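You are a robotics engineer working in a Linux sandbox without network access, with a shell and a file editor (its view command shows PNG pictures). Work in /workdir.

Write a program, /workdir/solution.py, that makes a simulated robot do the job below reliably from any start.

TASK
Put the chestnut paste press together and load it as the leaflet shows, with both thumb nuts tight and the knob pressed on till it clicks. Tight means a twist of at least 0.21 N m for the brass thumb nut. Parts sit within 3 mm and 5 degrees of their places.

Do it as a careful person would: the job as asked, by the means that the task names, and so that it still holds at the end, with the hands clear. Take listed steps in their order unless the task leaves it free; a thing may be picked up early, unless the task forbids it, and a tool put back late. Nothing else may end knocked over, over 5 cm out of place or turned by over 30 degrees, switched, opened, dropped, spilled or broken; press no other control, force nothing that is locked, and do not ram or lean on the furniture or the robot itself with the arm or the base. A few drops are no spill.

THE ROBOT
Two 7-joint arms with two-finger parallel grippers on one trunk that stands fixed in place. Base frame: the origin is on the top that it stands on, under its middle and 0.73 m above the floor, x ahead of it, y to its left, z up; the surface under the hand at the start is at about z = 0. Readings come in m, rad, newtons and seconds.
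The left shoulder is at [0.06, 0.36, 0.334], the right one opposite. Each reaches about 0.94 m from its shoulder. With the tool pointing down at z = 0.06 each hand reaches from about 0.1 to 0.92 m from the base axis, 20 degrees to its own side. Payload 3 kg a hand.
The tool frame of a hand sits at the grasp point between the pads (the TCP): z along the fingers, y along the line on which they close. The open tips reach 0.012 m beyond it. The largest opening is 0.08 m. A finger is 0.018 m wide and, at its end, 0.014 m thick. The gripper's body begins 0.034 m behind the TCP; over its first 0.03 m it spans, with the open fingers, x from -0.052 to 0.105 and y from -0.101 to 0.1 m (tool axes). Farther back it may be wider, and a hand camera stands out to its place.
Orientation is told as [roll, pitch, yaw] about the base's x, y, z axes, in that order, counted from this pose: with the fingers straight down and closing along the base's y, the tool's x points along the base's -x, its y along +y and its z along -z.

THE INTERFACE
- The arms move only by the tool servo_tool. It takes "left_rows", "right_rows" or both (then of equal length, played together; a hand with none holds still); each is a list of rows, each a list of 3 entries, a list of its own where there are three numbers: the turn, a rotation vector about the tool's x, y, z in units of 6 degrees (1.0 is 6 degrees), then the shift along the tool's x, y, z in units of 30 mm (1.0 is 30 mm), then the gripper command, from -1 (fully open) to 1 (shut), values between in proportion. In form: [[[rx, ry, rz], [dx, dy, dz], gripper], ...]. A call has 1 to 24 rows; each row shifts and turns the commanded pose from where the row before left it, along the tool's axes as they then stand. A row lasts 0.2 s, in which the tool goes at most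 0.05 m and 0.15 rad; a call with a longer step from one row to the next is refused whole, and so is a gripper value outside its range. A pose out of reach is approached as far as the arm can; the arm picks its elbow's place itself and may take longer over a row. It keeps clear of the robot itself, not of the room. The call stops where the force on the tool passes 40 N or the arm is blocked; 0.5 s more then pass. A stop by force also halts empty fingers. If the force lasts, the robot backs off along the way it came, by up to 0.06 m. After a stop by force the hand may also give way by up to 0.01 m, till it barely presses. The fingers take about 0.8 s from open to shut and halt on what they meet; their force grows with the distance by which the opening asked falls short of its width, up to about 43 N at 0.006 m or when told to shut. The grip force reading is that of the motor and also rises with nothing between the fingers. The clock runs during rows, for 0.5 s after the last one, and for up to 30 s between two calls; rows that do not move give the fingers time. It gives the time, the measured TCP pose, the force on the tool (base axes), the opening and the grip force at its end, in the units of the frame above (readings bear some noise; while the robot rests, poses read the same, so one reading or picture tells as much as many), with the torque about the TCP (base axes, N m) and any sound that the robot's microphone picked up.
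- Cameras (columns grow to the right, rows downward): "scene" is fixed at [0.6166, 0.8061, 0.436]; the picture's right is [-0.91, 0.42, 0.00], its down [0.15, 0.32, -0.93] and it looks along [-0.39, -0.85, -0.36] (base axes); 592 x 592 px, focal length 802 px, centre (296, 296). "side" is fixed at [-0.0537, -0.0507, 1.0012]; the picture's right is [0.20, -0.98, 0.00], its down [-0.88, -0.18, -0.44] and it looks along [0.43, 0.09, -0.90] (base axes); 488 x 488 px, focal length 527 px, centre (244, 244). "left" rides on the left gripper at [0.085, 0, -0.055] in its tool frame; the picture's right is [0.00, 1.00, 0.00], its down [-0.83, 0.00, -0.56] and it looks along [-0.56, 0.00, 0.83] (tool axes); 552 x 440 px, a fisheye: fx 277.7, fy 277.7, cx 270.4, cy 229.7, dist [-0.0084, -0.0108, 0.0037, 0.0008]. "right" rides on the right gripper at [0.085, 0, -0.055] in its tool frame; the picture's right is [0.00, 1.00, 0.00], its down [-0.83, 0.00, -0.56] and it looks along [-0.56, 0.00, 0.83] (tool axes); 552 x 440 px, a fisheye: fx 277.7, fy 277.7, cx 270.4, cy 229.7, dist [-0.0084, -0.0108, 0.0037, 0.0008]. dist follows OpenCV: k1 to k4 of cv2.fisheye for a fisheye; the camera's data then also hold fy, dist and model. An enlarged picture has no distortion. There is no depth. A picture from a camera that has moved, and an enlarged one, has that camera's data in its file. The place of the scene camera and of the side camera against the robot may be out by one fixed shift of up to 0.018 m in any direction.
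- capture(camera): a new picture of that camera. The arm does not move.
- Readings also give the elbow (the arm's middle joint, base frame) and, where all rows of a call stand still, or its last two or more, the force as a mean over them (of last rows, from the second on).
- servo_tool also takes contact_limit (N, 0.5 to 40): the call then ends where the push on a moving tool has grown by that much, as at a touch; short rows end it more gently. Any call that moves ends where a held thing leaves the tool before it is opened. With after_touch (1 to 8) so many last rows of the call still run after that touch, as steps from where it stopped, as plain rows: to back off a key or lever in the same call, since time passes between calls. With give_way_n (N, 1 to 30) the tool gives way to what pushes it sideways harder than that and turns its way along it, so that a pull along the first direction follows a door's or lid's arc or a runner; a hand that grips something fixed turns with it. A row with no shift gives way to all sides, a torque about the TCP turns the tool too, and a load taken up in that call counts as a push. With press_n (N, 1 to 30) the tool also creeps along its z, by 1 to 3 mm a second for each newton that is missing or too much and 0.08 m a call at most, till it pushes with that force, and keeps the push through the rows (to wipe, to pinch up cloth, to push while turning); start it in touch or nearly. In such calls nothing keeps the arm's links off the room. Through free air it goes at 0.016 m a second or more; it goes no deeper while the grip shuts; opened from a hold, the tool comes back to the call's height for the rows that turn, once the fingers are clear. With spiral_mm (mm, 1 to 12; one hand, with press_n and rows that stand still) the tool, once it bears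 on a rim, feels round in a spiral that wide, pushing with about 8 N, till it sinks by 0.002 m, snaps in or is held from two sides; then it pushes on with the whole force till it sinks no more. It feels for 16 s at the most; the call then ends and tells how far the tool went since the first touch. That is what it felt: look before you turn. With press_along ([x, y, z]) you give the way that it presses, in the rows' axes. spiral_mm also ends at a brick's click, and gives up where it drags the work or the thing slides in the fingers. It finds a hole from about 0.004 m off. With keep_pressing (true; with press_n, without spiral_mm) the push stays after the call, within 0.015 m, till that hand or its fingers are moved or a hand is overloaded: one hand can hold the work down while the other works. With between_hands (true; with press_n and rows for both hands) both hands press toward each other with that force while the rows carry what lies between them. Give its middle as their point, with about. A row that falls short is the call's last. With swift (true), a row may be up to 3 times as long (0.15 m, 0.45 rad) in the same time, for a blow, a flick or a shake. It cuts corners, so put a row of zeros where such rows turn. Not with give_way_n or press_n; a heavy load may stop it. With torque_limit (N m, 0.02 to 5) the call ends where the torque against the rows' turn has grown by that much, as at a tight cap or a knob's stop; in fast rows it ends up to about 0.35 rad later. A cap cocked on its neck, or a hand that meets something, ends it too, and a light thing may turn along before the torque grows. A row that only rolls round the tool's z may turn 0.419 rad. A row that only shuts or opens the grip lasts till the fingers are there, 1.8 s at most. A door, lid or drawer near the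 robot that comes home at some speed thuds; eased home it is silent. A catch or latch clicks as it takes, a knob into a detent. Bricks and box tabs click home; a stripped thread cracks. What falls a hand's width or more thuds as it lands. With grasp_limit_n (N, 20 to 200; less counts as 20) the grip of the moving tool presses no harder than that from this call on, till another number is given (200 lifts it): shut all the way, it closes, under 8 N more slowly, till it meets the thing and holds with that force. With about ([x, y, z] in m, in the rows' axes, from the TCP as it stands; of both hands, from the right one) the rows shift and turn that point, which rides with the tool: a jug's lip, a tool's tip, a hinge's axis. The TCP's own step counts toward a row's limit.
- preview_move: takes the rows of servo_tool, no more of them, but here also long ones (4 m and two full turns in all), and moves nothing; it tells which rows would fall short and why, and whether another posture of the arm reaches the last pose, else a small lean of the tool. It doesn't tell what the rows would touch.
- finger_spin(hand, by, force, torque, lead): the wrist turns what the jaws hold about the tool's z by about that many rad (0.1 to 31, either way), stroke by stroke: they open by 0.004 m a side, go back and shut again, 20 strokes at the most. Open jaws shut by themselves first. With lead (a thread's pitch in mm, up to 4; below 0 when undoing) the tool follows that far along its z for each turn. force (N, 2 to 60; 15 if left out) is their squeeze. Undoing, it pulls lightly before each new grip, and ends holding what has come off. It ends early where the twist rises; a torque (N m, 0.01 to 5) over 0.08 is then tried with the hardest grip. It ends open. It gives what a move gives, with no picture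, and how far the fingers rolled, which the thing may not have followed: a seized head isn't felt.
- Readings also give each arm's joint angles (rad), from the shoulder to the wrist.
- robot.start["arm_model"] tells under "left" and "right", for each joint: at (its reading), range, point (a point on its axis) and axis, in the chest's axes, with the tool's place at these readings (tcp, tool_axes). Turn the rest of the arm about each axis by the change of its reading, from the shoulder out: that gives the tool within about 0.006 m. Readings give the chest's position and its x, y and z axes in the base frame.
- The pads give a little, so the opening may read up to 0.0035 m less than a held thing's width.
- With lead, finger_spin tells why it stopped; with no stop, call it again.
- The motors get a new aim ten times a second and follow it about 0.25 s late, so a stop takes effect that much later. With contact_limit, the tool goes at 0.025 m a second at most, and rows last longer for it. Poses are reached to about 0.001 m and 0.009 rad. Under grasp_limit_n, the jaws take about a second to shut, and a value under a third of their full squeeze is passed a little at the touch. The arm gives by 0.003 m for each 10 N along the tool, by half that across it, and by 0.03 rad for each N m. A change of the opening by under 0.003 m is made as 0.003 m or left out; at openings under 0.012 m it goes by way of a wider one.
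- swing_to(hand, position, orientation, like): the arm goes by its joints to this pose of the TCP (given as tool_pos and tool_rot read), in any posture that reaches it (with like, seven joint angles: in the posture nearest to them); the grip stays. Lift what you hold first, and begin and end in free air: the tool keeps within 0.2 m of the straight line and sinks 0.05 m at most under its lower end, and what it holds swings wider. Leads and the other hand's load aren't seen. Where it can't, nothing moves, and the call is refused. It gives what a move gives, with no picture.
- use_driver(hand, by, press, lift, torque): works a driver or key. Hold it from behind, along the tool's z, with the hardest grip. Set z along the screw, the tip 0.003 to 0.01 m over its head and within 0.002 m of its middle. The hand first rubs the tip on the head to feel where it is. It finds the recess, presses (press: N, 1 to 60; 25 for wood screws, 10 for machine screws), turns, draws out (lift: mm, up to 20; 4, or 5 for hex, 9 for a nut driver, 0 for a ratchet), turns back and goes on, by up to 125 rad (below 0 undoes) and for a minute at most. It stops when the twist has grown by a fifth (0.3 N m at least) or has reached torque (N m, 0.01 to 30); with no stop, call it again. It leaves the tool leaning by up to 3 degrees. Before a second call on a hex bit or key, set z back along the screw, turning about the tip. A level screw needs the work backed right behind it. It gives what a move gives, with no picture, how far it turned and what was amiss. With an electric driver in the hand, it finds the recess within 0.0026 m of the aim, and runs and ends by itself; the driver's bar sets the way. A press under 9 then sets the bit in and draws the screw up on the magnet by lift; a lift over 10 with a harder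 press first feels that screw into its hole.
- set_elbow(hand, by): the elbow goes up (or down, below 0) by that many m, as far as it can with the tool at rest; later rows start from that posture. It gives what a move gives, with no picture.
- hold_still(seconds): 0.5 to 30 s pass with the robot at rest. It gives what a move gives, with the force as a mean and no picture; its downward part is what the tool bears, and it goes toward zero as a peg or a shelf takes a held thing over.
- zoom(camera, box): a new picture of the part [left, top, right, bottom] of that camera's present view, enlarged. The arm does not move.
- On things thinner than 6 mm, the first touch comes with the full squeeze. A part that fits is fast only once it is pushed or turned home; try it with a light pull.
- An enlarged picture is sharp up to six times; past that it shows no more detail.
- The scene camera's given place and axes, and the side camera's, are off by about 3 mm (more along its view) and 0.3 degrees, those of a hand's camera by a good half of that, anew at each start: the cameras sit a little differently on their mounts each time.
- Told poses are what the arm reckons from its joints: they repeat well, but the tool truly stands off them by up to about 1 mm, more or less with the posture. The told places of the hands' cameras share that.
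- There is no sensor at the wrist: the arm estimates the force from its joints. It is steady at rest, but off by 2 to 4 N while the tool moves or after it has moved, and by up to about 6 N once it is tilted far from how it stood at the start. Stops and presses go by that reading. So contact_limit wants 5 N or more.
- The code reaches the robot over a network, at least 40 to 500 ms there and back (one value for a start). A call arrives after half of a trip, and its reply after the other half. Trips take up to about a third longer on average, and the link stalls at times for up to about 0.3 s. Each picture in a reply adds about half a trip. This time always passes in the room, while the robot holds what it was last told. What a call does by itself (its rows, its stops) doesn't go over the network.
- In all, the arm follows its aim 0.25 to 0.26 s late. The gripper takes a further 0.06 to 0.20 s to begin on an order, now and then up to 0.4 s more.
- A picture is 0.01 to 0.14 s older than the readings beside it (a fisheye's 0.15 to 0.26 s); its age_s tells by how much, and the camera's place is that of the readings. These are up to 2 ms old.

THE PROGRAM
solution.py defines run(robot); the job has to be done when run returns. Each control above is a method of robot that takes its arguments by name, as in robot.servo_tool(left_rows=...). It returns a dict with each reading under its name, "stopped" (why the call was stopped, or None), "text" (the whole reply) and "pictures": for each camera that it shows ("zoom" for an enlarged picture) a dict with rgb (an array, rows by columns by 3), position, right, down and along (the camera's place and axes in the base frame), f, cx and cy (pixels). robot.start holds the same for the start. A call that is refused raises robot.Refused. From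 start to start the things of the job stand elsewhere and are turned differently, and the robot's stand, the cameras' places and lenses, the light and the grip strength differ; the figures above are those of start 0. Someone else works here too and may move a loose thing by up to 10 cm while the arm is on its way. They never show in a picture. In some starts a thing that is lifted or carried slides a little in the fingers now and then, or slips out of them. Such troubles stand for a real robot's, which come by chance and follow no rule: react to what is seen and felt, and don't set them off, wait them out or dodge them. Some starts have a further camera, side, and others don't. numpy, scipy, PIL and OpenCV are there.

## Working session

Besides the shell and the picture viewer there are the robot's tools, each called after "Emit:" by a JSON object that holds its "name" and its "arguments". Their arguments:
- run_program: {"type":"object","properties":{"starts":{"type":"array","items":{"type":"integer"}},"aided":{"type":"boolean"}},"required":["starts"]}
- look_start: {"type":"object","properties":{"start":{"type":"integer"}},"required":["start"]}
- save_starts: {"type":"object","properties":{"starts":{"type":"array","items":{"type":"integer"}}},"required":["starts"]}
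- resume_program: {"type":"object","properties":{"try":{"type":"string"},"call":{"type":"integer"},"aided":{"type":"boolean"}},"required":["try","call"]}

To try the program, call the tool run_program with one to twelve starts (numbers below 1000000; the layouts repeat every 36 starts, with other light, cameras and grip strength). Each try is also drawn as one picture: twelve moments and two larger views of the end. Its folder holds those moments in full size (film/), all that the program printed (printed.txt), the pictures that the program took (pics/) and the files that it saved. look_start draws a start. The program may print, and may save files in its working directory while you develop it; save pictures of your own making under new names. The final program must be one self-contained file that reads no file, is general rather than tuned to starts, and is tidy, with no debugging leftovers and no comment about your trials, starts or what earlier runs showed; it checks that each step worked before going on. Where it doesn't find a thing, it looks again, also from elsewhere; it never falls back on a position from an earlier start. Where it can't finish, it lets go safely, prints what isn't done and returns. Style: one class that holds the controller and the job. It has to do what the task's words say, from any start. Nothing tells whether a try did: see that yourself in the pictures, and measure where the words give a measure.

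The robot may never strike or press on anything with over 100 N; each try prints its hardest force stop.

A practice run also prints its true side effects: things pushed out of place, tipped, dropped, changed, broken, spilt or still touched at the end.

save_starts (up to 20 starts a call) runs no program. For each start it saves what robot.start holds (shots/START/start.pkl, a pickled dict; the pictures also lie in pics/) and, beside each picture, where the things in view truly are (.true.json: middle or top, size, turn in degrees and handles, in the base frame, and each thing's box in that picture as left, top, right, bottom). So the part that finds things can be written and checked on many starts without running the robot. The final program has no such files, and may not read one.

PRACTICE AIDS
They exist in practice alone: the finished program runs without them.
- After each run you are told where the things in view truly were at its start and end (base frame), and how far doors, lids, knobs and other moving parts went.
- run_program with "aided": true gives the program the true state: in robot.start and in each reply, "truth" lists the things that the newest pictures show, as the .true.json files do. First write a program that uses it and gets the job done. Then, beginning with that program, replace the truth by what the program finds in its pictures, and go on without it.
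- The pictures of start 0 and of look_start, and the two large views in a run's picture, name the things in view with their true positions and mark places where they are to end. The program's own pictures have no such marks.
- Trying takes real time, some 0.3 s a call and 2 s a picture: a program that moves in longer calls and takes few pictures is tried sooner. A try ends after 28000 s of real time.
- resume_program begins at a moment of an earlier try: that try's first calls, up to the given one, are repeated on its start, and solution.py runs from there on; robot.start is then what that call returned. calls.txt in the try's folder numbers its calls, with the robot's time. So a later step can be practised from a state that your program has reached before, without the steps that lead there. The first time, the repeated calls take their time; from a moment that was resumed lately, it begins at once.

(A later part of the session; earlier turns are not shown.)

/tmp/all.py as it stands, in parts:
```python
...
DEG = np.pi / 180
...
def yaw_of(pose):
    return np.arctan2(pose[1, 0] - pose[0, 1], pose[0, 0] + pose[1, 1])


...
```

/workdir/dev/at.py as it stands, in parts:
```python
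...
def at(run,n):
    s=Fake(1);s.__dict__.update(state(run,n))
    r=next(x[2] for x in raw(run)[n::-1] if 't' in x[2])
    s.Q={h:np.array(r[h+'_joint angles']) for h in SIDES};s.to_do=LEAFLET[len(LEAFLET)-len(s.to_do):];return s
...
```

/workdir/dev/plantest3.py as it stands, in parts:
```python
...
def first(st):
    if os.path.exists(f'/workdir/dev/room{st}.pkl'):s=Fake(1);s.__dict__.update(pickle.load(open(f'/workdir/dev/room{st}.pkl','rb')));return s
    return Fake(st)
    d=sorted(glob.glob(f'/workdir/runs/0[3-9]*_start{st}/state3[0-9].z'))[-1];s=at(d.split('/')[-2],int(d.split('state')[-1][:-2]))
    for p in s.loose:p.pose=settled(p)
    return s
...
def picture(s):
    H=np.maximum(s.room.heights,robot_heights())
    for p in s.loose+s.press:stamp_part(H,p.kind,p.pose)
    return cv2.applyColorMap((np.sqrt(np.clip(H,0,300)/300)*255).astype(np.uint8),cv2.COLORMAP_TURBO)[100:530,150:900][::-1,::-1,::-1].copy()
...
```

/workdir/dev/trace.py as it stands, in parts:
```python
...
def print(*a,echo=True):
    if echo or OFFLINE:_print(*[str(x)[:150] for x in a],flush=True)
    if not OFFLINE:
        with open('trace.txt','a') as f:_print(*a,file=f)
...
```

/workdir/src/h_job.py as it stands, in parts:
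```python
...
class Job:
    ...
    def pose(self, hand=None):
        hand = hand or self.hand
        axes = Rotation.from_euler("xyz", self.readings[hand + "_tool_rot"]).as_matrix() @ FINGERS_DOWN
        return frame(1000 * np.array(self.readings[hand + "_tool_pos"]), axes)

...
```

```bash
cd /workdir && cat src/e_vision.py src/f_find.py
```

```text
# ----------------------------------------------------------------------------------------------
# Pictures
# ----------------------------------------------------------------------------------------------

def told_eye(picture):
    """The camera's pose as the robot tells it."""
    axes = Rotation.from_matrix(np.c_[picture["right"], picture["down"], picture["along"]])
    return frame(1000 * np.array(picture["position"]), axes.as_matrix())


def lens_of(picture):
    return Record(focus=np.array([picture["f"], picture.get("fy", picture["f"])]),
                  centre=np.array([picture["cx"], picture["cy"]]) - 0.5,
                  bends=picture.get("dist"), size=np.array(picture["rgb"].shape[1::-1]))


def through(lens, points):
    """The pixels at which points, given in the camera's axes, appear."""
    flat, depth = points[..., :2], np.maximum(points[..., 2:], 1)
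    if lens.bends is None:
        return flat / depth * lens.focus.astype(points.dtype) + lens.centre.astype(points.dtype)
    angle = np.arctan2(norm(flat)[..., None], depth)
    bent = angle * np.polyval([*lens.bends[::-1], 1], angle ** 2)
    return unit(flat) * bent * lens.focus + lens.centre


def project(view, points):
    return through(view.lens, apply(inverse(view.eye), points))


def sample(image, pixels):
    """An image at any array of pixels; zero outside it."""
    flat = pixels.astype(np.float32).reshape(-1, 2)
    table = np.pad(flat, ((0, 1000 - len(flat) % 1000), (0, 0))).reshape(-1, 1000, 2)
    found = cv2.remap(image, table, None, cv2.INTER_LINEAR).reshape(-1, *image.shape[2:])
    return found[:len(flat)].reshape(pixels.shape[:-1] + image.shape[2:])


def view_of(picture, tool, mount):
    """A picture of a hand camera, with what is worked out from it once."""
    rgb = cv2.GaussianBlur(picture["rgb"].astype(np.float32), (0, 0), 0.8)
    slope = (cv2.Sobel(rgb, -1, 1, 0) + 1j * cv2.Sobel(rgb, -1, 0, 1)) / 8
    power = (abs(slope) ** 2).sum(2)
    grain = np.sqrt(np.percentile(power[power > 0], 35))
    grain_lines = -(slope ** 2).sum(2) / (power + (3 * grain + 1) ** 2)
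    view = Record(rgb=rgb, tints=tints_of(rgb), grain=grain, lines=np.dstack([grain_lines.real, grain_lines.imag]),
                  fields={}, matches={}, lens=lens_of(picture), tool=tool, eye=tool @ mount,
                  open=np.zeros(rgb.shape[:2], np.uint8))
    view.open[3:-3, 3:-3] = 1
    return view


def tints_of(rgb):
    """Brightness, greenness and warmth of each pixel, against those of the green table."""
    red, green, blue = np.log(cv2.GaussianBlur(rgb, (0, 0), 1) + 10).transpose(2, 0, 1)
    tints = np.dstack([green, green - (red + blue) / 2, red - blue])
    greenish = tints[(tints[..., 1] > 0.045) & (tints[..., 1] < 0.13) & (tints[..., 2] < 0.4)]
    return tints - (np.median(greenish, 0) if len(greenish) > 3000 else np.float32([5, 0.08, 0.05]))


def mask_hand(view, opening):
    for box in finger_boxes(opening) + [(-31, 31, y, y + 40, -50, -33) for y in range(-100, 100, 40)]:
        corners = project(view, apply(view.tool, box_skin(box, 15)))
        cv2.fillConvexPoly(view.open, cv2.convexHull(np.clip(corners, -3000, 3000).astype(np.int32)), 0)


def in_sight(view, points):
    """Whether points lie in the picture and not behind the hand."""
    return sample(view.open, project(view, points)) > 0


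# ----------------------------------------------------------------------------------------------
# Fitting the parts' edges to pictures
# ----------------------------------------------------------------------------------------------

def outline_edges(form, eye):
    """The lines along which turned bodies curve out of an eye's sight."""
    edges = []
    for x, outline in form.lathes:
        bearing, distance = np.arctan2(eye[1], eye[0] - x), np.hypot(eye[1], eye[0] - x)
        for (r0, z0), (r1, z1) in zip(outline, outline[1:] + outline[:1]):
            if abs(z1 - z0) > 3 and r0 and r1:
                level = r0 + (r1 - r0) * (eye[2] - z0) / (z1 - z0)
                if abs(level) < distance:
                    for angle in bearing + np.array([1, -1]) * np.arccos(level / distance):
                        c, s = np.cos(angle), np.sin(angle)
                        edges.append(line_edge((x + r0 * c, r0 * s, z0), (x + r1 * c, r1 * s, z1)))
    return edges


def hidden_by(body, points, eye, skin=0.25):
    """Whether a body lies between points and the eye."""
    form = SHAPES[body.kind]
    local = inverse(body.pose)
    start = apply(local, points)
    way = apply(local, eye) - start + 1e-9
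    hidden = np.zeros(len(points), bool)
    if form.slab:
        a, b, _, top = form.slab
        cuts = (np.array([[(-a, -b, 0)], [(a, b, top)]]) + [[[skin]], [[-skin]]] - start) / way
        enter, leave = np.maximum(cuts.min(0).max(1), 0), np.minimum(cuts.max(0).min(1), 1)
        ends = start[:, :2] + np.array([enter, leave])[..., None] * way[:, :2]
        hidden = enter < leave
        for x, radius in form.holes:
            hidden &= norm(ends - (x, 0)).max(0) > radius + skin
    for x, inner, outer, low, high in form.tubes:
        flat = start[:, :2] - (x, 0)
        cuts = np.clip((np.array([[low + skin], [high - skin]]) - start[:, 2]) / way[:, 2], 0, 1)
        nearest = np.clip(-(flat * way[:, :2]).sum(1) / (way[:, :2] ** 2).sum(1), cuts.min(0), cuts.max(0))
        radii = norm(flat + np.array([nearest, *cuts])[..., None] * way[:, :2])
        hidden |= ((cuts[0] != cuts[1]) & (radii[0] < outer - skin)
                   & (radii[1:].max(0) > (inner + skin if inner else -1)))
    return hidden


def carried(pose, edges):
    return np.c_[apply(pose, edges[:, :3]), edges[:, 3:] @ pose[:3, :3].T]


def edges_seen(body, eye, others=()):
    """The edges of a body that nothing hides from an eye. The clear barrel shows all of its own."""
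    form = SHAPES[body.kind]
    edges = carried(body.pose, np.vstack([form.creases] + outline_edges(form, apply(inverse(body.pose), eye))))
    for other in [body] * (body.kind != "barrel") + [other for other in others if other is not body]:
        edges = edges[~hidden_by(other, edges[:, :3], eye)]
    return edges


def edges_shown(view, body, others=()):
    edges = edges_seen(body, view.eye[:3, 3], others)
    return edges[in_sight(view, edges[:, :3])]


def line_field(view, blur):
    """The direction of the picture's lines, blurred by some pixels, and where they are in sight."""
    blur = max(round(blur, 1), 0.3)
    if blur not in view.fields:
        field = np.dstack([cv2.GaussianBlur(view.lines, (0, 0), blur), np.ones_like(view.open)])
        view.fields = {blur: (field * view.open[..., None]).astype(np.float32)}
    return view.fields[blur]


def agreement(view, edges, shifts, blur):
    """For each shift of some edges: how many of their points lie on like lines, and are in sight."""
    local = inverse(view.eye)
    points = apply(local, edges[:, :3]).astype(np.float32)
    moves = (shifts @ local[:3, :3].T).astype(np.float32)
    middle = points + moves.mean(0)
    runs = through(view.lens, middle + edges[:, 3:] @ local[:3, :3].T) - through(view.lens, middle)
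    runs = (unit(runs) @ (1, 1j)) ** 2
    field = line_field(view, blur * view.lens.focus[0] / norm(middle.mean(0)))
    sums = []
    for some in np.array_split(moves, len(moves) // 4000 + 1):
        found = sample(field, through(view.lens, points + some[:, None]))
        sums.append(np.c_[found[..., 0] @ runs.real + found[..., 1] @ runs.imag, found[..., 2].sum(1)])
    return np.vstack(sums).T


def offsets_to_picture(view, edges, reach):
    """For each edge point: the way across the edge, how far the picture's edge lies along that way
    (looking about reach far) and how distinct it is."""
    points, runs = edges[:, :3], edges[:, 3:]
    rays = points - view.eye[:3, 3]
    across = unit(np.cross(rays, runs))
    pixel = (norm(rays) / view.lens.focus[0])[:, None]
    width = max(reach / np.median(pixel), 1)
    steps = np.arange(-round(3 * width) - 1, round(3 * width) + 1.1, 0.5)
    paths = points[:, None] + (steps * pixel)[..., None] * across[:, None]
    shades = sum(sample(view.rgb, project(view, paths + (k * pixel * runs)[:, None])) for k in (-2, 0, 2)) / 3
    slope = norm(shades[:, 3:] - shades[:, :-3]) / 1.5
    before, here, after = slope[:, :-2], slope[:, 1:-1], slope[:, 2:]
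    places = steps[1:-4] + 0.75 + 0.25 * (before - after) / np.minimum(before - 2 * here + after, -1e-6)
    strength = ((here >= before) & (here > after)) * here ** 2 / (here ** 2 + (3 * view.grain + 1) ** 2)
    rank = strength * (1 + 0.15 * np.log1p(here)) * np.exp(-0.5 * (places / width) ** 2)
    best = np.arange(len(points)), rank.argmax(1)
    found = np.clip(places[best], steps[0], steps[-1])
    return across, found * pixel[:, 0], strength[best] / (1 + (found / width) ** 2) ** 2


def group(bodies, spread):
    """Bodies that move as one. Spread is how far they may be off, in the first one's axes:
    along x, y and z, and about them in degrees."""
    return Record(bodies=bodies, spread=np.multiply(spread, (1, 1, 1, DEG, DEG, DEG)) + 1e-6, moved=np.zeros(6))


def move_group(members, motion):
    pivot = members.bodies[0].pose
    change = pivot @ frame(motion[:3], turned(motion[3:])) @ inverse(pivot)
    for body in members.bodies:
        body.pose = change @ body.pose
    members.moved += motion


def fit(views, groups, others=(), reaches=(1.2, 0.9, 0.6, 0.45, 0.3, 0.25, 0.2, 0.2)):
    """Moves groups of bodies until their edges lie on those in the pictures."""
    bodies = list({id(body): body for members in groups for body in members.bodies}.values())
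    spread = np.concatenate([members.spread for members in groups])
    shown = [(view, body, carried(inverse(body.pose), edges_shown(view, body, [*bodies, *others])))
             for view in views for body in bodies]
    for reach in reaches:
        rows = [np.diag(1 / spread)]
        wanted = [-np.concatenate([members.moved for members in groups]) / spread]
        for view, body, own_edges in shown:
            if not len(own_edges):
                continue
            edges = carried(body.pose, own_edges)
            across, offset, trust = offsets_to_picture(view, edges, reach)
            weight = np.sqrt(trust) / (0.5 + reach)
            effects = []
            for members in groups:
                pivot = members.bodies[0].pose
                arm, way = apply(inverse(pivot), edges[:, :3]), across @ pivot[:3, :3]
                effects.append(np.c_[way, np.cross(arm, way)] * any(body is b for b in members.bodies))
            rows.append(np.hstack(effects) * weight[:, None])
            wanted.append(offset * weight)
        motions = np.linalg.lstsq(np.vstack(rows) * spread, np.concatenate(wanted), rcond=None)[0] * spread
        for members, motion in zip(groups, motions.reshape(-1, 6)):
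            move_group(members, motion)


def best_shift(views, bodies, shifts, others=(), blur=0.3):
    """The one of some shifts that lays bodies best on the pictures."""
    scores = np.zeros(len(shifts))
    for view in views:
        edges = np.vstack([edges_shown(view, body, [*bodies, *others]) for body in bodies])
        if len(edges):
            scores += agreement(view, edges[::len(edges) // 400 + 1], shifts, blur)[0]
    return shifts[scores.argmax()]


def support(view, bodies, others=()):
    """The share of some bodies' edges that a picture bears out."""
    edges = np.vstack([edges_shown(view, body, [*bodies, *others]) for body in bodies])
    return agreement(view, edges, np.zeros((1, 3)), 0)[0, 0] / (len(edges) + 20) if len(edges) else 0


def lattice(reach, spacing):
    """Points around the origin, as far as reach along x, y and z."""
    ticks = [np.arange(-(far // spacing), far // spacing + 1) * spacing for far in reach]
    return np.stack(np.meshgrid(*ticks, indexing="ij"), -1).reshape(-1, 3)


def mount_error(view):
    """How far the wide open pads appear from where they are, in the tool's axes."""
    pads = Record(kind="pads", pose=view.tool)
    shifts = lattice((9, 5, 9), 0.6) @ view.tool[:3, :3].T
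    pads.pose = shifted(pads.pose, best_shift([view], [pads], shifts))
    fit([view], [group([pads], (2, 2, 2, 0, 0, 0))], reaches=(0.6, 0.4, 0.3, 0.3, 0.3))
    return apply(inverse(view.tool), pads.pose[:3, 3])
# ----------------------------------------------------------------------------------------------
# Finding parts and obstacles
# ----------------------------------------------------------------------------------------------

def looks(probe, brightness, greenness, warmth, holder=0, leans=(), shiny=False, usual=0.65):
    """The ranges of a part's tints on a circle (radius, z) on top of it, the height of the holder
    on which it may wait, and the other leans at which it may come to rest. A shiny part may also
    be white with glare."""
    return Record(probe=circle(*probe, count=9), rests=sorted({0, holder}), leans=np.multiply(leans, DEG),
                  shiny=shiny, usual=usual, ranges=np.array([brightness, greenness, warmth]).T)


PALE = (-0.3, 1), (-0.1, -0.04), (-0.1, 0.2)
WOOD = (-1.2, 0), (-0.21, -0.11), (0.2, 0.8)
BRASS = (-1, 1), (0.02, 0.13), (0.3, 0.85)
LOOKS = {
    "base": looks((40, 18), *PALE),
    "cup": looks((12, 2.4), (-1, 1), (-0.12, -0.04), (-0.1, 0.12), leans=[180]),
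    "shelf": looks((23, 8), *WOOD, holder=15),
    "die": looks((23, 16), *BRASS, leans=[120, 180], shiny=True),
    "ring": looks((23.5, 7), (-1.2, 0), (-0.45, -0.27), (0.6, 1.2)),
    "barrel": looks((22, 50), (-0.6, 0.6), (-0.05, 0.02), (-0.1, 0.08), leans=[90], usual=0.4),
    "paste": looks((10, 35), (-0.8, 0.3), (-0.07, 0), (0.45, 0.85), holder=4, leans=[10, 90]),
    "piston": looks((13, 12), *PALE, leans=[102]),
    "sleeve": looks((6.8, 82), *PALE, holder=12, leans=[90]),
    "bar": looks((14, 10), *WOOD, holder=15),
    "bush": looks((11, 18), *PALE, leans=[62, 90, 180]),
    "nut": looks((9.5, 14), *BRASS, leans=[90, 180], shiny=True),
    "knob": looks((10, 23), (-1.8, -0.35), (-0.12, -0.06), (-0.08, 0.12), leans=[62, 90, 180]),
}


def tint_match(view, kind, probes):
    """How well the colour on some circles of points suits a kind of part, from 0 to 1."""
    if kind not in view.matches:
        off = (view.tints - np.clip(view.tints, *LOOKS[kind].ranges)) * np.float32([4, 40, 10])
        glare = (view.rgb[..., 0] > 235) * np.float32(0.8 * LOOKS[kind].shiny)
        view.matches = {kind: np.maximum(np.exp(-(off ** 2).sum(2)), glare)}
    return sample(view.matches[kind], project(view, probes)).mean(-1)


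def likeness(views, body, others=()):
    """How well edges and colour in the pictures bear a body out, from 0 to 1."""
    total, count, tints = 0, 0, []
    for view in views:
        edges = edges_shown(view, body, others)
        if len(edges):
            total += agreement(view, edges, np.zeros((1, 3)), 0)[0, 0]
            count += len(edges)
            probe = apply(body.pose, LOOKS[body.kind].probe)
            probe = probe[in_sight(view, probe)]
            tints += [tint_match(view, body.kind, probe)] if len(probe) > 2 else []
    if not tints:
        return 0
    return total / (count + 0.03 * len(SHAPES[body.kind].creases)) * np.sqrt((max(tints) + np.mean(tints)) / 2)


def rough_places(views, kind, lean, places, spacing, count):
    """The likeliest of some places for a part that rests at a lean, as poses."""
    on_side = FALLEN < lean < UPSIDE_DOWN
    yaws = range(0, 180, 5) if SHAPES[kind].slab else range(0, 360, 8 if on_side else 45 if 0 < lean < FALLEN else 360)
    stances = [resting(kind, lean, yaw * DEG) for yaw in yaws]
    probe = (circle(3, apply(stances[0], (0, 0, SHAPES[kind].height / 2))[2], count=9) if on_side
             else apply(stances[0], LOOKS[kind].probe))
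    seen = [in_sight(view, places + probe.mean(0)) for view in views]
    tints = np.zeros(len(places))
    for view, part in zip(views, seen):
        tints[part] = np.maximum(tints[part], tint_match(view, kind, places[part, None] + probe))
    sums = np.zeros((len(stances), 2, len(places)))
    patches = places[:, 0] // 120 * 100 + places[:, 1] // 120
    for view, part in zip(views, seen):
        part = part & (tints > 0.45)
        for patch in np.unique(patches[part]):
            some = np.flatnonzero(part & (patches == patch))
            middle = places[some].mean(0)
            for stance, total in zip(stances, sums):
                edges = edges_seen(Record(kind=kind, pose=shifted(stance, middle)), view.eye[:3, 3])
                edges = edges[np.linspace(0, len(edges) - 1, 120).astype(int)]
                total[:, some] += agreement(view, edges, places[some] - middle, spacing / 2)
    scores = np.sqrt(tints) * sums[:, 0] / (sums[:, 1] + 20)
    best, poses = scores.max(0), []
    while len(poses) < count and best.max(initial=0) > 0.02:
        at = best.argmax()
        poses.append(shifted(stances[scores[:, at].argmax()], places[at]))
        best[norm(places[:, :2] - places[at, :2]) < 12] = 0
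    return poses


def find(views, kind, allowed, rests):
    """The parts of a kind that may be on the allowed cells of the map, resting at a height and a lean."""
    found = []
    for z, lean in rests:
        stride = 2 if SHAPES[kind].slab or (lean and allowed.sum() > 5000) else 1
        places = cell_middles(z)[::stride, ::stride][allowed[::stride, ::stride]]
        for pose in rough_places(views, kind, lean, places, stride * CELL, 4):
            body = Record(kind=kind, pose=pose)
            spread = (3, 3, 3, 4, 4, 0) if lean else (3, 3, 2, 0, 0, 3 if SHAPES[kind].slab else 0)
            fit(views, [group([body], spread)], reaches=(2, 2, 1.5, 1, 1))
            body.likeness = likeness(views, body)
            found.append(body)
    return found


def settled(part):
    """A part's pose, brought onto the table or its holder if it was seen close to one of them."""
    lowest = corners_of(part.kind, part.pose)[:, 2].min() if lean_of(part.pose) > 4 * DEG else part.pose[2, 3]
    sag = min((rest - lowest for rest in LOOKS[part.kind].rests), key=abs)
    return raised(part.pose, sag if sag > -5 else 0)


def table_mask(view):
    _, greenness, warmth = view.tints.transpose(2, 0, 1)
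    mask = (abs(greenness) < 0.035) & (abs(warmth) < 0.22) & (view.rgb.max(2) < 220) & (view.open > 0)
    return cv2.morphologyEx(mask.astype(np.uint8), cv2.MORPH_OPEN, np.ones((5, 5), np.uint8))


def carved_heights(views):
    """How high things may be at most: where a picture shows the table, all in front of it is free."""
    heights = np.full(MAP_SIZE, TALLEST, np.float32)
    masks = [table_mask(view) for view in views]
    for z in (0, 8, 16, 25, 35, 50, 65, 80, 100, 125, 150, 180, 220):
        for view, mask in zip(views, masks):
            unknown = heights == TALLEST
            heights[unknown] = np.where(sample(mask, project(view, cell_middles(z)[unknown])), z, TALLEST)
    return heights


def room_of(views):
    """The bare table, the walls and the window sill, the leaflets that lean back, and lesser things."""
    heights = carved_heights(views)
    x, y, _ = cell_middles(0).transpose(2, 0, 1)
    bare = heights == 0
    ahead = (x > ROBOT_FRONT) & ~bare
    leaning = ahead & cv2.morphologyEx((~bare).astype(np.uint8), cv2.MORPH_OPEN, np.ones((85, 85))).astype(bool)
    leaning = grown(leaning, 12) & ahead
    foot = np.maximum.accumulate(np.where(leaning, -np.inf, x), 0)
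    heights[leaning] = np.minimum(heights, 12 + LEAFLET_SLOPE * (x - foot))[leaning]
    heights[leaning] = np.maximum.accumulate(np.where(leaning, heights - LEAFLET_SLOPE * x, -np.inf), 0)[leaning]
    heights[leaning] = np.minimum(heights + LEAFLET_SLOPE * x, TALLEST)[leaning]
    heights[~ahead] = 0
    back = x[bare.sum(1) > 40].max()
    walls = (x > back - 5) | (y < y[:, bare.sum(0) > 15].min() + 5)
    heights[walls & (y > MAP_CORNER[1] + 20)] = 2000
    return Record(heights=heights, brink=back - SILL_DEPTH, bare=bare, leaning=leaning, lesser=ahead & ~leaning & ~walls,
                  within=grown(bare, 90) & ~leaning & ~walls & (robot_heights() == 0))


def mask_leaflets(view, room):
    some = room.leaning & grown(room.bare, 170) & (room.heights <= TALLEST)
    points = cell_middles(0)[some] + np.outer(room.heights[some], (0, 0, 1))
    pixels = np.round(project(view, points)).astype(int)
    pixels = pixels[((pixels >= 0) & (pixels < view.lens.size)).all(1)]
    cover = np.zeros_like(view.open)
    cover[pixels[:, 1], pixels[:, 0]] = 1
    view.open[cv2.morphologyEx(cover, cv2.MORPH_CLOSE, np.ones((15, 15))) > 0] = 0
    view.fields = {}


def footprint(body, margin):
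    heights = np.zeros(MAP_SIZE, np.float32)
    stamp_part(heights, body.kind, raised(body.pose, 1))
    return grown(heights > 0, margin)


def take_out(room, part):
    """Takes a part out of the room's map and lowers what it rests on to the height of a holder."""
    own = footprint(part, 6)
    if corners_of(part.kind, part.pose)[:, 2].min() > 3 or part.kind == "paste":
        _, labels = cv2.connectedComponents(room.lesser.astype(np.uint8))
        holder = room.lesser & np.isin(labels, labels[own]) & footprint(part, 60)
        room.heights[holder] = np.minimum(room.heights[holder], 14)
    else:
        room.bare |= own
    room.heights[own & (room.heights <= TALLEST)] = 0
```

```bash
cd /workdir && cat dev/at.py dev/diag.py dev/trace.py dev/plantest3.py dev/rep.py; cat dev/log.sh dev/par.sh; ls runs dev; df -h . | tail -1
```

```text
import sys;sys.path.insert(0,'/workdir/dev')
from plantest2 import *
from rep import state,rundir
import pickle
def raw(run):
    f=open(rundir(run)+'/replies.pkl','rb');R=[]
    while True:
        try:R.append(pickle.load(f))
        except EOFError:break
    return [x for x in R if not isinstance(x[2],str)]
def at(run,n):
    s=Fake(1);s.__dict__.update(state(run,n))
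    r=next(x[2] for x in raw(run)[n::-1] if 't' in x[2])
    s.Q={h:np.array(r[h+'_joint angles']) for h in SIDES};s.to_do=LEAFLET[len(LEAFLET)-len(s.to_do):];return s
def resurvey(run,n):
    """views of the survey that ended at call n, with the present code"""
    from rep import replies,pic
    s=at(run,n);R=replies(run);wide=[];close=[]
    for i in range(n,0,-1):
        if R[i][0]=='capture':
            s.hand=R[i][1]['camera'];s.w=80
            for L,j in((wide,i),(close,i+1)):p=pic(R[j][2]);v=s.view(p);v.raw=p['rgb'];L.append(v)
            if len(wide)==6:break
    return s,wide,close
from plantest2 import *
import collections
def diag(st,kind,which='pick',tilts=(0,12,-12,24,-24,36,-36,48,60),idx=None):
    s=Fake(st)
    for step in LEAFLET:
        parts=[p for p in s.loose if p.kind==step.kind]
        if step.kind==kind:break
        if parts:s.loose=[q for q in s.loose if q is not parts[0]];parts[0].pose=s.seat_of(step);s.press.append(parts[0])
    part=min(parts,key=lambda p:p.pose[0,3]);pose=part.pose if which=='pick' else raised(s.seat_of(step),step.short);print(st,kind,pose[:3,3])
    for h in SIDES:
        ang=waiting_angle(OTHER[h],[pose]);M=s.maps(h,ang,part);skin=hand_skin(step.width+(12 if which=='pick' else 8))
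        for t in tilts:
            C=collections.Counter();best=None
            for spot in step.spots:
              for stance in alike(kind,pose):
                T=stance@grasp_of(step,spot,t*DEG);room=clearance(M,apply(raised(T,-.8),skin))
                if room<2:C['room']+=1;continue
                q=None
                for k,rise in enumerate(np.linspace(0,max(TALLEST+step.tip-T[2,3],30),5)):
                    q,c=easiest_posture(h,raised(T,rise),q)
                    if q is None:C[f'ik{k}']+=1;break
                    if not arm_is_clear(M,h,q):C[f'arm{k}']+=1;break
                else:
                    w=descent_to(M,h,T,skin,TALLEST+step.tip);C['ok']+=1
                    if not best or w.cost<best.cost:best=w;best.room=room
            if len(C)>1 or 'room' not in C:print('  ',h,t,dict(C),*((round(best.cost,1),best.room,best.low,best.high) if best else ()))
if __name__=='__main__':
    for a in sys.argv[1:]:a=a.split(',');diag(int(a[0]),*a[1:])


# ======================= development tracer =======================
import zlib as _z, base64 as _b, pickle as _pk, time as _tm, os as _os, sys as _sys
np.set_printoptions(suppress=True, precision=1, linewidth=200)
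_NAMES={'press base':'base','catch cup':'cup','barrel shelf':'shelf','perforated die':'die','red seal ring':'ring','clear barrel':'barrel','chestnut paste roll':'paste','piston':'piston','long sleeve':'sleeve','top bar':'bar','guide bush':'bush','brass thumb nut':'nut','round knob':'knob'}
_print=print
def print(*a,echo=True):
    if echo or OFFLINE:_print(*[str(x)[:150] for x in a],flush=True)
    if not OFFLINE:
        with open('trace.txt','a') as f:_print(*a,file=f)
class _Rec:
    def __init__(s,robot,n=0):
        s.r=robot;s.Refused=robot.Refused;s.start=robot.start;s.n=n;s.truth=[];s.f=open('replies.pkl','wb') if not OFFLINE else None;s.keep('start',{},robot.start)
    def keep(s,name,kw,r):
        if isinstance(r,dict) and r.get('pictures'):s.truth=r.get('truth') or []
        if s.f:
            if isinstance(r,dict):
                r={k:v for k,v in r.items() if k!='arm_model'}
                r['pictures']={k:{**p,'rgb':None} for k,p in (r.get('pictures') or {}).items()};r.pop('text',None)
            _pk.dump((name,kw,r),s.f);s.f.flush()
    def __getattr__(s,name):
        def call(**kw):
            try:r=getattr(s.r,name)(**kw)
            except s.Refused as e:s.keep(name,kw,str(e));print('   REFUSED',name,str(e)[:200],echo=False);raise
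            s.n+=1;s.keep(name,kw,r);return r
        return call
class Traced(Job):
    def say(s,*a): print(f"#{s.robot.n} {s.readings['t']:.0f}s",*a,echo=False)
    def true(s,body):
        c=apply(body.pose,(0,0,SHAPES[body.kind].height/2));T=[t for t in s.robot.truth if _NAMES.get(t['name'])==body.kind]
        if not T:return None,None
        t=min(T,key=lambda t:norm(np.array(t['centre'])*1000-c));return c-np.array(t['centre'])*1000,t
    def err(s,body):
        e,t=s.true(body)
        if e is None:return ''
        y=f" dyaw {(yaw_of(body.pose)/DEG-t['yaw']+90)%180-90:.1f}" if SHAPES[body.kind].slab else ''
        return f"ERR {body.kind} {e@s.pose()[:3,:3]*(1,1,-1)} lean {lean_of(body.pose)/DEG:.1f}/{t['tilt']}{y}"
    def command(s,name,**kw):
        try:return super().command(name,**kw)
        finally:
            r=s.readings;f=_sys._getframe(1);names=[]
            while f and f.f_code.co_name not in('carry_out','run'):
                if f.f_code.co_name not in('play','<genexpr>','glide','lift','command'):names.append(f.f_code.co_name)
                f=f.f_back
            names=[n for i,n in enumerate(names) if n not in names[:i]]
            s.say('  .',s.hand[0],'<'.join(names[:2]),s.pose()[:3,3],f"u={s.underside():.1f}" if s.load else '',f"w={s.opening():.1f}",'F',np.array(r[s.hand+'_contact_force']),f"tq {r[s.hand+'_wrist_torque'][2]}" if 'roll' in names else '',('STOP '+r['stopped'][r['stopped'].find(':')+1:][:60]) if r['stopped'] else '',('HEARD '+str(r['heard'])) if r.get('heard') else '')
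    def survey(s):
        t=_tm.process_time();super().survey()
        s.say('SURVEY cpu %.0f'%(_tm.process_time()-t),'base',s.press[0].pose[:2,3],round(yaw_of(s.press[0].pose)/DEG),' '.join(f"{p.kind}({p.pose[0,3]:.0f},{p.pose[1,3]:.0f}{'' if lean_of(p.pose)<.07 else ',L%.0f'%(lean_of(p.pose)/DEG)}):{p.likeness:.2f}" for p in s.loose))
    def plan(s,step,part):
        t=_tm.process_time();p=super().plan(step,part)
        s.say('PLAN',step.kind,'cost %.1f'%p.cost,'' if p.cost==np.inf else f"{p.pick.hand} tilt {lean_of(p.pick.tool@frame(rotation=FINGERS_DOWN))/DEG:.0f} pick {p.pick.cost:.1f} put {p.put.cost:.1f} {'' if p.final else 'RELAY'+str(p.put.stance[:2,3])}",'cpu %.0f'%(_tm.process_time()-t));return p
    def carry_out(s,step):
        s.say('=====',step.kind)
        if s.robot.f:open(f'state{s.robot.n}.z','wb').write(_z.compress(_pk.dumps((s.robot.n,{k:v for k,v in s.__dict__.items() if k not in('robot','readings','last','survey','free_hand','get_ready')}))))
        if len(LEAFLET)-len(s.to_do)>=ONLY:raise _Enough()
        return super().carry_out(step)
    def hover(s,way):
        ok=super().hover(way)
        if not ok:s.say('HOVER refused',s.joints(),way.high,way.low)
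        return ok
    def look_at(s,points):
        s.last=super().look_at(points);return s.last
    def sight_part(s,part):
        p0=part.pose.copy()
        try:super().sight_part(part)
        finally:s.say('PART',part.kind,'moved',part.pose[:3,3]-p0[:3,3],'like %.2f'%likeness([s.last],part,s.loose+s.press),s.err(part))
    def sight_load(s,view,others):
        g=s.load.grasp.copy();s.held=Record(kind=s.load.part.kind,pose=view.tool@inverse(g));before=s.err(s.held)
        try:s.held=super().sight_load(view,others);return s.held
        finally:s.say('LOAD',s.held.kind,'change',(inverse(s.load.grasp)-inverse(g))[:3,3],turn_between(g,s.load.grasp)/DEG,'sup %.2f'%support(view,[s.held],others),s.err(s.held),'| prior',before[4:])
    def sight_press(s,points,reach):
        p0=s.press[0].pose.copy()
        try:super().sight_press(points,reach)
        finally:
            g=next(p for p in s.press if p.kind==s.load.step.gates[0][0]);a,b=s.true(s.held)[0],s.true(g)[0]
            s.say('PRESS',reach,'moved',s.press[0].pose[:3,3]-p0[:3,3],'%.1f'%((yaw_of(s.press[0].pose)-yaw_of(p0))/DEG),'sup %.2f'%support(s.last,s.press,[s.held]),s.err(g),'' if a is None or b is None else f"REL {(a-b)@s.pose()[:3,:3]}")
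    def sight_seat(s,step,yaw):
        p=super().sight_seat(step,yaw)
        s.say('SEAT',step.kind,*(('sup %.2f'%p.support,'off',p.pose[:3,3]-s.seat_of(step)[:3,3],s.err(p)) if p else ['NONE']));return p
RESUME=None
ONLY=99
class _Enough(Exception):pass
OFFLINE=False
def run(robot):
    if RESUME:
        n,state=_pk.loads(_z.decompress(_b.b64decode(RESUME)));job=Traced.__new__(Traced);job.__dict__.update(state);job.robot=_Rec(robot,n);job.readings=robot.start
        job.to_do=LEAFLET[len(LEAFLET)-len(job.to_do):];job.get_ready=lambda:None
    else:job=Traced(_Rec(robot))
    try:job.run()
    except _Enough:pass
    job.say('END cpu %.0f'%_tm.process_time())
# offline on real surveyed rooms
from at import *
def first(st):
    if os.path.exists(f'/workdir/dev/room{st}.pkl'):s=Fake(1);s.__dict__.update(pickle.load(open(f'/workdir/dev/room{st}.pkl','rb')));return s
    return Fake(st)
    d=sorted(glob.glob(f'/workdir/runs/0[3-9]*_start{st}/state3[0-9].z'))[-1];s=at(d.split('/')[-2],int(d.split('state')[-1][:-2]))
    for p in s.loose:p.pose=settled(p)
    return s
def rehearse(s,until=None):
    for step in list(s.to_do):
        if step.kind==until:return
        for k in range(3):
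            p=min((s.plan(step,part) for part in s.loose if part.kind==step.kind),key=lambda p:p.cost)
            if p.cost==np.inf:print(step.kind,'NONE',end=', ');part=next(q for q in s.loose if q.kind==step.kind);s.loose=[q for q in s.loose if q is not part];break
            h=p.pick.hand;part=p.part;s.r='';s.w=step.width+12;s.load=None;s.use(h,p.angle);s.swing(p.pick.high);s.loose=[q for q in s.loose if q is not part]
            s.load=Record(part=part,grasp=p.put.grasp);s.swing(p.put.high);s.load=None
            if p.cost>13 or 'X' in s.r:print(f"{step.kind} {h[0]}{lean_of(p.pick.tool@frame(rotation=FINGERS_DOWN))/DEG:.0f} {p.pick.cost:.0f}+{p.put.cost:.0f}{'' if p.final else 'R'} [{s.r}]",end=', ')
            if p.final:break
            part.pose=p.put.stance;s.loose.append(part)
        part.pose=s.seat_of(step);s.press.append(part);s.to_do.pop(0)
def picture(s):
    H=np.maximum(s.room.heights,robot_heights())
    for p in s.loose+s.press:stamp_part(H,p.kind,p.pose)
    return cv2.applyColorMap((np.sqrt(np.clip(H,0,300)/300)*255).astype(np.uint8),cv2.COLORMAP_TURBO)[100:530,150:900][::-1,::-1,::-1].copy()
if __name__=='__main__':
  for st in map(int,sys.argv[1:]):
    s=first(st);t0=time.time();print(st,end=': ');rehearse(s);print('%.0fs'%(time.time()-t0),flush=True)
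import pickle,glob,cv2,numpy as np
from PIL import Image
def rundir(run):return sorted(glob.glob(f'/workdir/runs/{run}*'))[0]
def replies(run,refused=False):
    """index = call number; pictures get 'file'"""
    d=rundir(run);f=open(d+'/replies.pkl','rb');out=[]
    while True:
        try:out.append(pickle.load(f))
        except EOFError:break
    fs=[x for x in sorted(glob.glob(d+'/pics/*.png'),key=lambda x:int(x.split('/')[-1].split('_')[0])) if '/000_' not in x]
    for n,k,r in out[1:]:
        if isinstance(r,dict):
            for p in r['pictures'].values():p['file']=fs.pop(0)
    for k,p in out[0][2]['pictures'].items():p['file']=f'{d}/pics/000_{k}.png'
    return out if refused else [x for x in out if not isinstance(x[2],str)]
def pic(r):
    p=dict(next(iter(r['pictures'].values())));p['rgb']=np.array(Image.open(p['file']).convert('RGB'));return p
def state(run,n):
    import zlib;return pickle.loads(zlib.decompress(open(f'{rundir(run)}/state{n}.z','rb').read()))[1]
#!/bin/bash
# compact log of a run: dev/log.sh 024 [pattern]
grep -v '   \. ' /workdir/runs/$1*/trace.txt -h | grep -E "${2:-.}" | sed -E 's/ +/ /g; s/\[ /[/g; s/ \| prior.*//' | cut -c1-${W:-150}
#!/bin/bash
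export OMP_NUM_THREADS=1 OPENBLAS_NUM_THREADS=1
cd /workdir/dev; python3 $1 $2 > /tmp/a.txt 2>&1 & python3 $1 $3 > /tmp/b.txt 2>&1; wait; cat /tmp/a.txt /tmp/b.txt
dev:
at.py
base.py
build.sh
diag.py
dims.py
e
e1.py
e2.py
e3.py
e4.py
e5.py
e6.py
ed.py
k1.py
kin.py
lib.py
log.sh
m1.py
m2.py
m3.py
m4.py
m5.py
m6.py
m7.py
maps.py
meas.py
mont.py
p1.py
p2.py
par.sh
plantest.py
plantest2.py
plantest3.py
py
rep.py
room10.pkl
room11.pkl
room3.pkl
room4.pkl
room5.pkl
room6.pkl
room7.pkl
room8.pkl
room9.pkl
showshots.py
t1.py
t2.py
trace.py
v1.py
v2.py
v3.py
v4.py
v5.py
v6.py
v7.py
x1.py

runs:
002_start0
003_start0
004_start0
005_start0
006_start0
007_start0
008_start0
008_start1
008_start10
008_start11
008_start2
008_start3
008_start4
008_start5
008_start6
008_start7
008_start8
008_start9
009_start0
010_start0
011_start0
012_start0
013_start0
014_start0
015_start0
016_start0
017_start0
018_start0
019_start0
020_start0
021_start0
022_start0
023_start0
024_start0
025_start0
026_start1
027_start1
028_start1
029_start1
030_start0
030_start2
031_start0
031_start1
032_start1
033_start10
033_start11
033_start3
033_start4
033_start5
033_start6
033_start7
033_start8
033_start9
034_start3
034_start6
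/dev/vda        252G  2.2G   79G   3% /
```

```bash
cd /workdir && cat dev/plantest2.py; W=220 dev/log.sh 034_start6 "PLAN|SURVEY|SEAT|HOVER|REFUSED|^[a-zN]" | head -60; dev/py <<'EOF'
from plantest3 import *
from lib import sheet
a=at('034_start6',438);b=at('034_start3',439);c=first(6)
from PIL import Image
Image.fromarray(np.vstack([picture(a),picture(c),picture(b)])).save('/workdir/pics/a.png')
for s in (a,c,b):
    for p in s.loose:
        if p.kind=='bar':print(p.pose[:3,3],yaw_of(p.pose)/DEG)
    print(s.press[0].pose[:3,3],yaw_of(s.press[0].pose)/DEG)
EOF
```

```text
# offline: true layouts -> plan all steps and routes
import sys;sys.path.insert(0,'/workdir/dev')
from lib import *
exec(open('/workdir/src/h_job.py').read())
class Fake(Job):
    def __init__(s,st):
        T=layout(st);s.doubted=[];s.shunned=[];s.way=None;s.hand='left';s.load=None;s.to_do=list(LEAFLET);s.Q={h:PARKED for h in SIDES};s.r=''
        B=[Record(kind=NAMES[t['name']],pose=tpose(t)) for t in T if t['name'] in NAMES];s.press=[b for b in B if b.kind=='base'];s.loose=[b for b in B if b.kind!='base'];s.level_press()
        H=np.zeros(MAP_SIZE,np.float32);stamp(H,np.array([(x,y) for x in(710,990) for y in(-990,990)]),2000)
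        L=[t for t in T if t['name']=='press leaflet'];c=np.array(L[0]['centre'])*1000 if L else np.array([590,s.press[0].pose[1,3]+30,0])
        for k in range(0,170,5):stamp(H,np.array([(x,c[1]+y) for x in(c[0]-96+k-8,900) for y in(-215,215)]),min(8+k*1.65,280))
        bare=H==0
        for b in B:
            if b.kind in('shelf','bar','sleeve'):bare&=~footprint(b,25)
        s.room=Record(heights=H,bare=bare,brink=651)
    def joints(s,h=None):return s.Q[h or s.hand]
    def opening(s,h=None):return s.w
    def swing(s,q):
        s.r+=str(len(route(s.maps(s.hand),s.hand,s.joints(),q,s.skin())) or 'X')
        s.Q[s.hand]=q;return True
if __name__=='__main__':
  for st in map(int,sys.argv[1:]):
    s=Fake(st);t0=time.time();print(st,end=': ')
    for step in LEAFLET:
        for k in range(3):
            p=min((s.plan(step,part) for part in s.loose if part.kind==step.kind),key=lambda p:p.cost)
            if p.cost==np.inf:print(step.kind,'NONE',end=', ');part=next(q for q in s.loose if q.kind==step.kind);s.loose=[q for q in s.loose if q is not part];break
            h=p.pick.hand;part=p.part;s.r='';s.w=step.width+12;s.load=None;s.use(h,p.angle);s.swing(p.pick.high);s.loose=[q for q in s.loose if q is not part]
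            s.load=Record(part=part,grasp=p.put.grasp);s.swing(p.put.high);s.load=None
            if p.cost>13 or 'X' in s.r:print(f"{step.kind} {h[0]}{lean_of(p.pick.tool@frame(rotation=FINGERS_DOWN))/DEG:.0f} {p.pick.cost:.0f}+{p.put.cost:.0f}{'' if p.final else 'R'} [{s.r}]",end=', ')
            if p.final:break
            part.pose=p.put.stance;s.loose.append(part)
        part.pose=s.seat_of(step);s.press.append(part);s.to_do.pop(0)
    print('%.0fs'%(time.time()-t0),flush=True)
#36 42s SURVEY cpu 30 base [286. 318.3] 4 shelf(209,484):0.76 bar(220,569):0.68 ring(85,105):0.94 die(183,-120):0.70 paste(294,117):0.86 bush(539,7):0.87 nut(541,65):0.81 nut(347,-79):0.73 knob(324,189):0.69 piston(294,-
#36 42s PLAN cup cost 5.1 right tilt 0 pick 1.7 put 3.4 cpu 0
#68 113s SEAT cup sup 0.53 off [1.3 -1.1 0.7] ERR cup [1. 0.2 1.2] lean 0.5/0
#69 116s PLAN shelf cost 29.9 left tilt 36 pick 3.4 put 0.7 RELAY[450. -60.] cpu 2
#97 167s PLAN shelf cost 11.7 right tilt 0 pick 1.1 put 10.0 cpu 0
#134 230s SEAT shelf sup 0.89 off [1.1 -0.4 0.9] ERR shelf [0.4 -0.5 0.9] lean 0.5/0 dyaw -0.2
#135 232s PLAN die cost 10.7 right tilt 12 pick 3.1 put 5.0 cpu 2
#166 284s SEAT die sup 0.57 off [-0.5 1.1 -0.9] ERR die [-0.9 -0.7 -1.1] lean 0.6/0
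#167 286s PLAN ring cost 7.9 right tilt 12 pick 2.0 put 3.4 cpu 1
#200 334s SEAT ring sup 0.85 off [0.5 -0.9 -0.2] ERR ring [0.1 -0.2 -0.7] lean 0.0/0
#201 337s PLAN barrel cost 1.9 right tilt 0 pick 0.8 put 1.0 cpu 1
barrel: the barrel is not where it was
#241 387s SURVEY cpu 17 base [284.8 318.5] 3 bar(220,569):0.69 paste(294,117):0.87 bush(539,7):0.87 nut(541,66):0.81 nut(347,-80):0.73 knob(324,189):0.69 piston(294,-154):0.72 sleeve(382,479):0.78 sleeve(397,425):0.78 ba
#241 387s PLAN barrel cost 2.7 right tilt 0 pick 1.0 put 1.0 cpu 1
#276 458s SEAT barrel sup 0.40 off [0.2 -1.7 2.6] ERR barrel [-0.6 -0.6 2.6] lean 0.7/0
#277 460s PLAN paste cost 1.4 right tilt 0 pick 0.7 put 0.7 cpu 1
#308 502s SEAT paste sup 0.47 off [0.3 0.5 0.1] ERR paste [1.6 0.4 0.6] lean 0.8/0
#309 504s PLAN piston cost 3.7 right tilt 0 pick 3.0 put 0.7 cpu 1
#339 548s SEAT piston sup 0.74 off [-0. 0.6 -1.3] ERR piston [-0.8 -0.1 -0.8] lean 0.2/0
#339 548s PLAN sleeve cost 14.2 left tilt 0 pick 1.9 put 0.7 RELAY[450. 30.] cpu 6
#339 548s PLAN sleeve cost 14.2 left tilt 0 pick 1.9 put 0.7 RELAY[450. 30.] cpu 6
#366 606s PLAN sleeve cost 14.2 left tilt 0 pick 1.9 put 0.7 RELAY[450. -60.] cpu 6
#366 606s PLAN sleeve cost 4.7 right tilt 0 pick 0.8 put 3.4 cpu 1
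#401 669s SEAT sleeve sup 0.63 off [-0.1 -0.7 -0.2] ERR sleeve [-0.6 0.1 -0.2] lean 0.1/0
#402 671s PLAN sleeve cost 9.0 left tilt 12 pick 1.1 put 4.7 cpu 2
#437 728s SEAT sleeve sup 0.70 off [0.5 -1. 0.3] ERR sleeve [-0.1 0.4 0.3] lean 0.2/0
#438 730s PLAN bar cost inf cpu 1
bar: no hand can bring it to its place
#467 765s SURVEY cpu 8 base [285.9 318.4] 3 bar(220,569):0.70 bush(539,7):0.86 nut(541,65):0.82 nut(347,-79):0.75 knob(324,189):0.70
#467 765s PLAN bar cost inf cpu 0
bar: no hand can bring it to its place
#496 806s SURVEY cpu 8 base [285.9 318.4] 3 bar(220,569):0.69 bush(539,7):0.86 nut(541,65):0.83 nut(347,-80):0.72 knob(324,189):0.70
#496 806s PLAN bar cost inf cpu 0
bar: no hand can bring it to its place
#525 848s SURVEY cpu 8 base [285.9 318.4] 3 bar(220,569):0.70 bush(539,7):0.87 nut(541,66):0.83 nut(347,-79):0.72 knob(324,189):0.71
#525 848s PLAN bar cost inf cpu 0
bar: no hand can bring it to its place
#554 889s SURVEY cpu 9 base [285.9 318.4] 3 bar(220,569):0.70 bush(539,7):0.86 nut(541,66):0.80 nut(347,-79):0.74 knob(324,189):0.71
#554 889s PLAN bar cost inf cpu 1
bar: no hand can bring it to its place
#583 929s SURVEY cpu 8 base [285.9 318.4] 3 bar(220,569):0.69 bush(539,7):0.85 nut(541,65):0.81 nut(347,-79):0.76 knob(324,189):0.70
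#583 929s PLAN bar cost inf cpu 0
bar: no hand can bring it to its place
#612 969s SURVEY cpu 8 base [285.9 318.4] 3 bar(220,569):0.71 bush(539,7):0.86 nut(541,65):0.82 nut(347,-79):0.77 knob(324,189):0.71
#612 969s PLAN bar cost inf cpu 0
bar: no hand can bring it to its place
Not done: bar, bush, nut, nut, knob
[219.99 568.92  15.  ] 173.26755969629406
[285.91 318.45   0.  ] 3.3763732680961374
[220.02 568.96  15.  ] 173.33623837067168
[285.97 318.24   0.  ] 3.7679254311989974
[195.26 552.69   5.65] 24.186131649260513
[306.51 284.33   0.  ] 89.96711834851047
```

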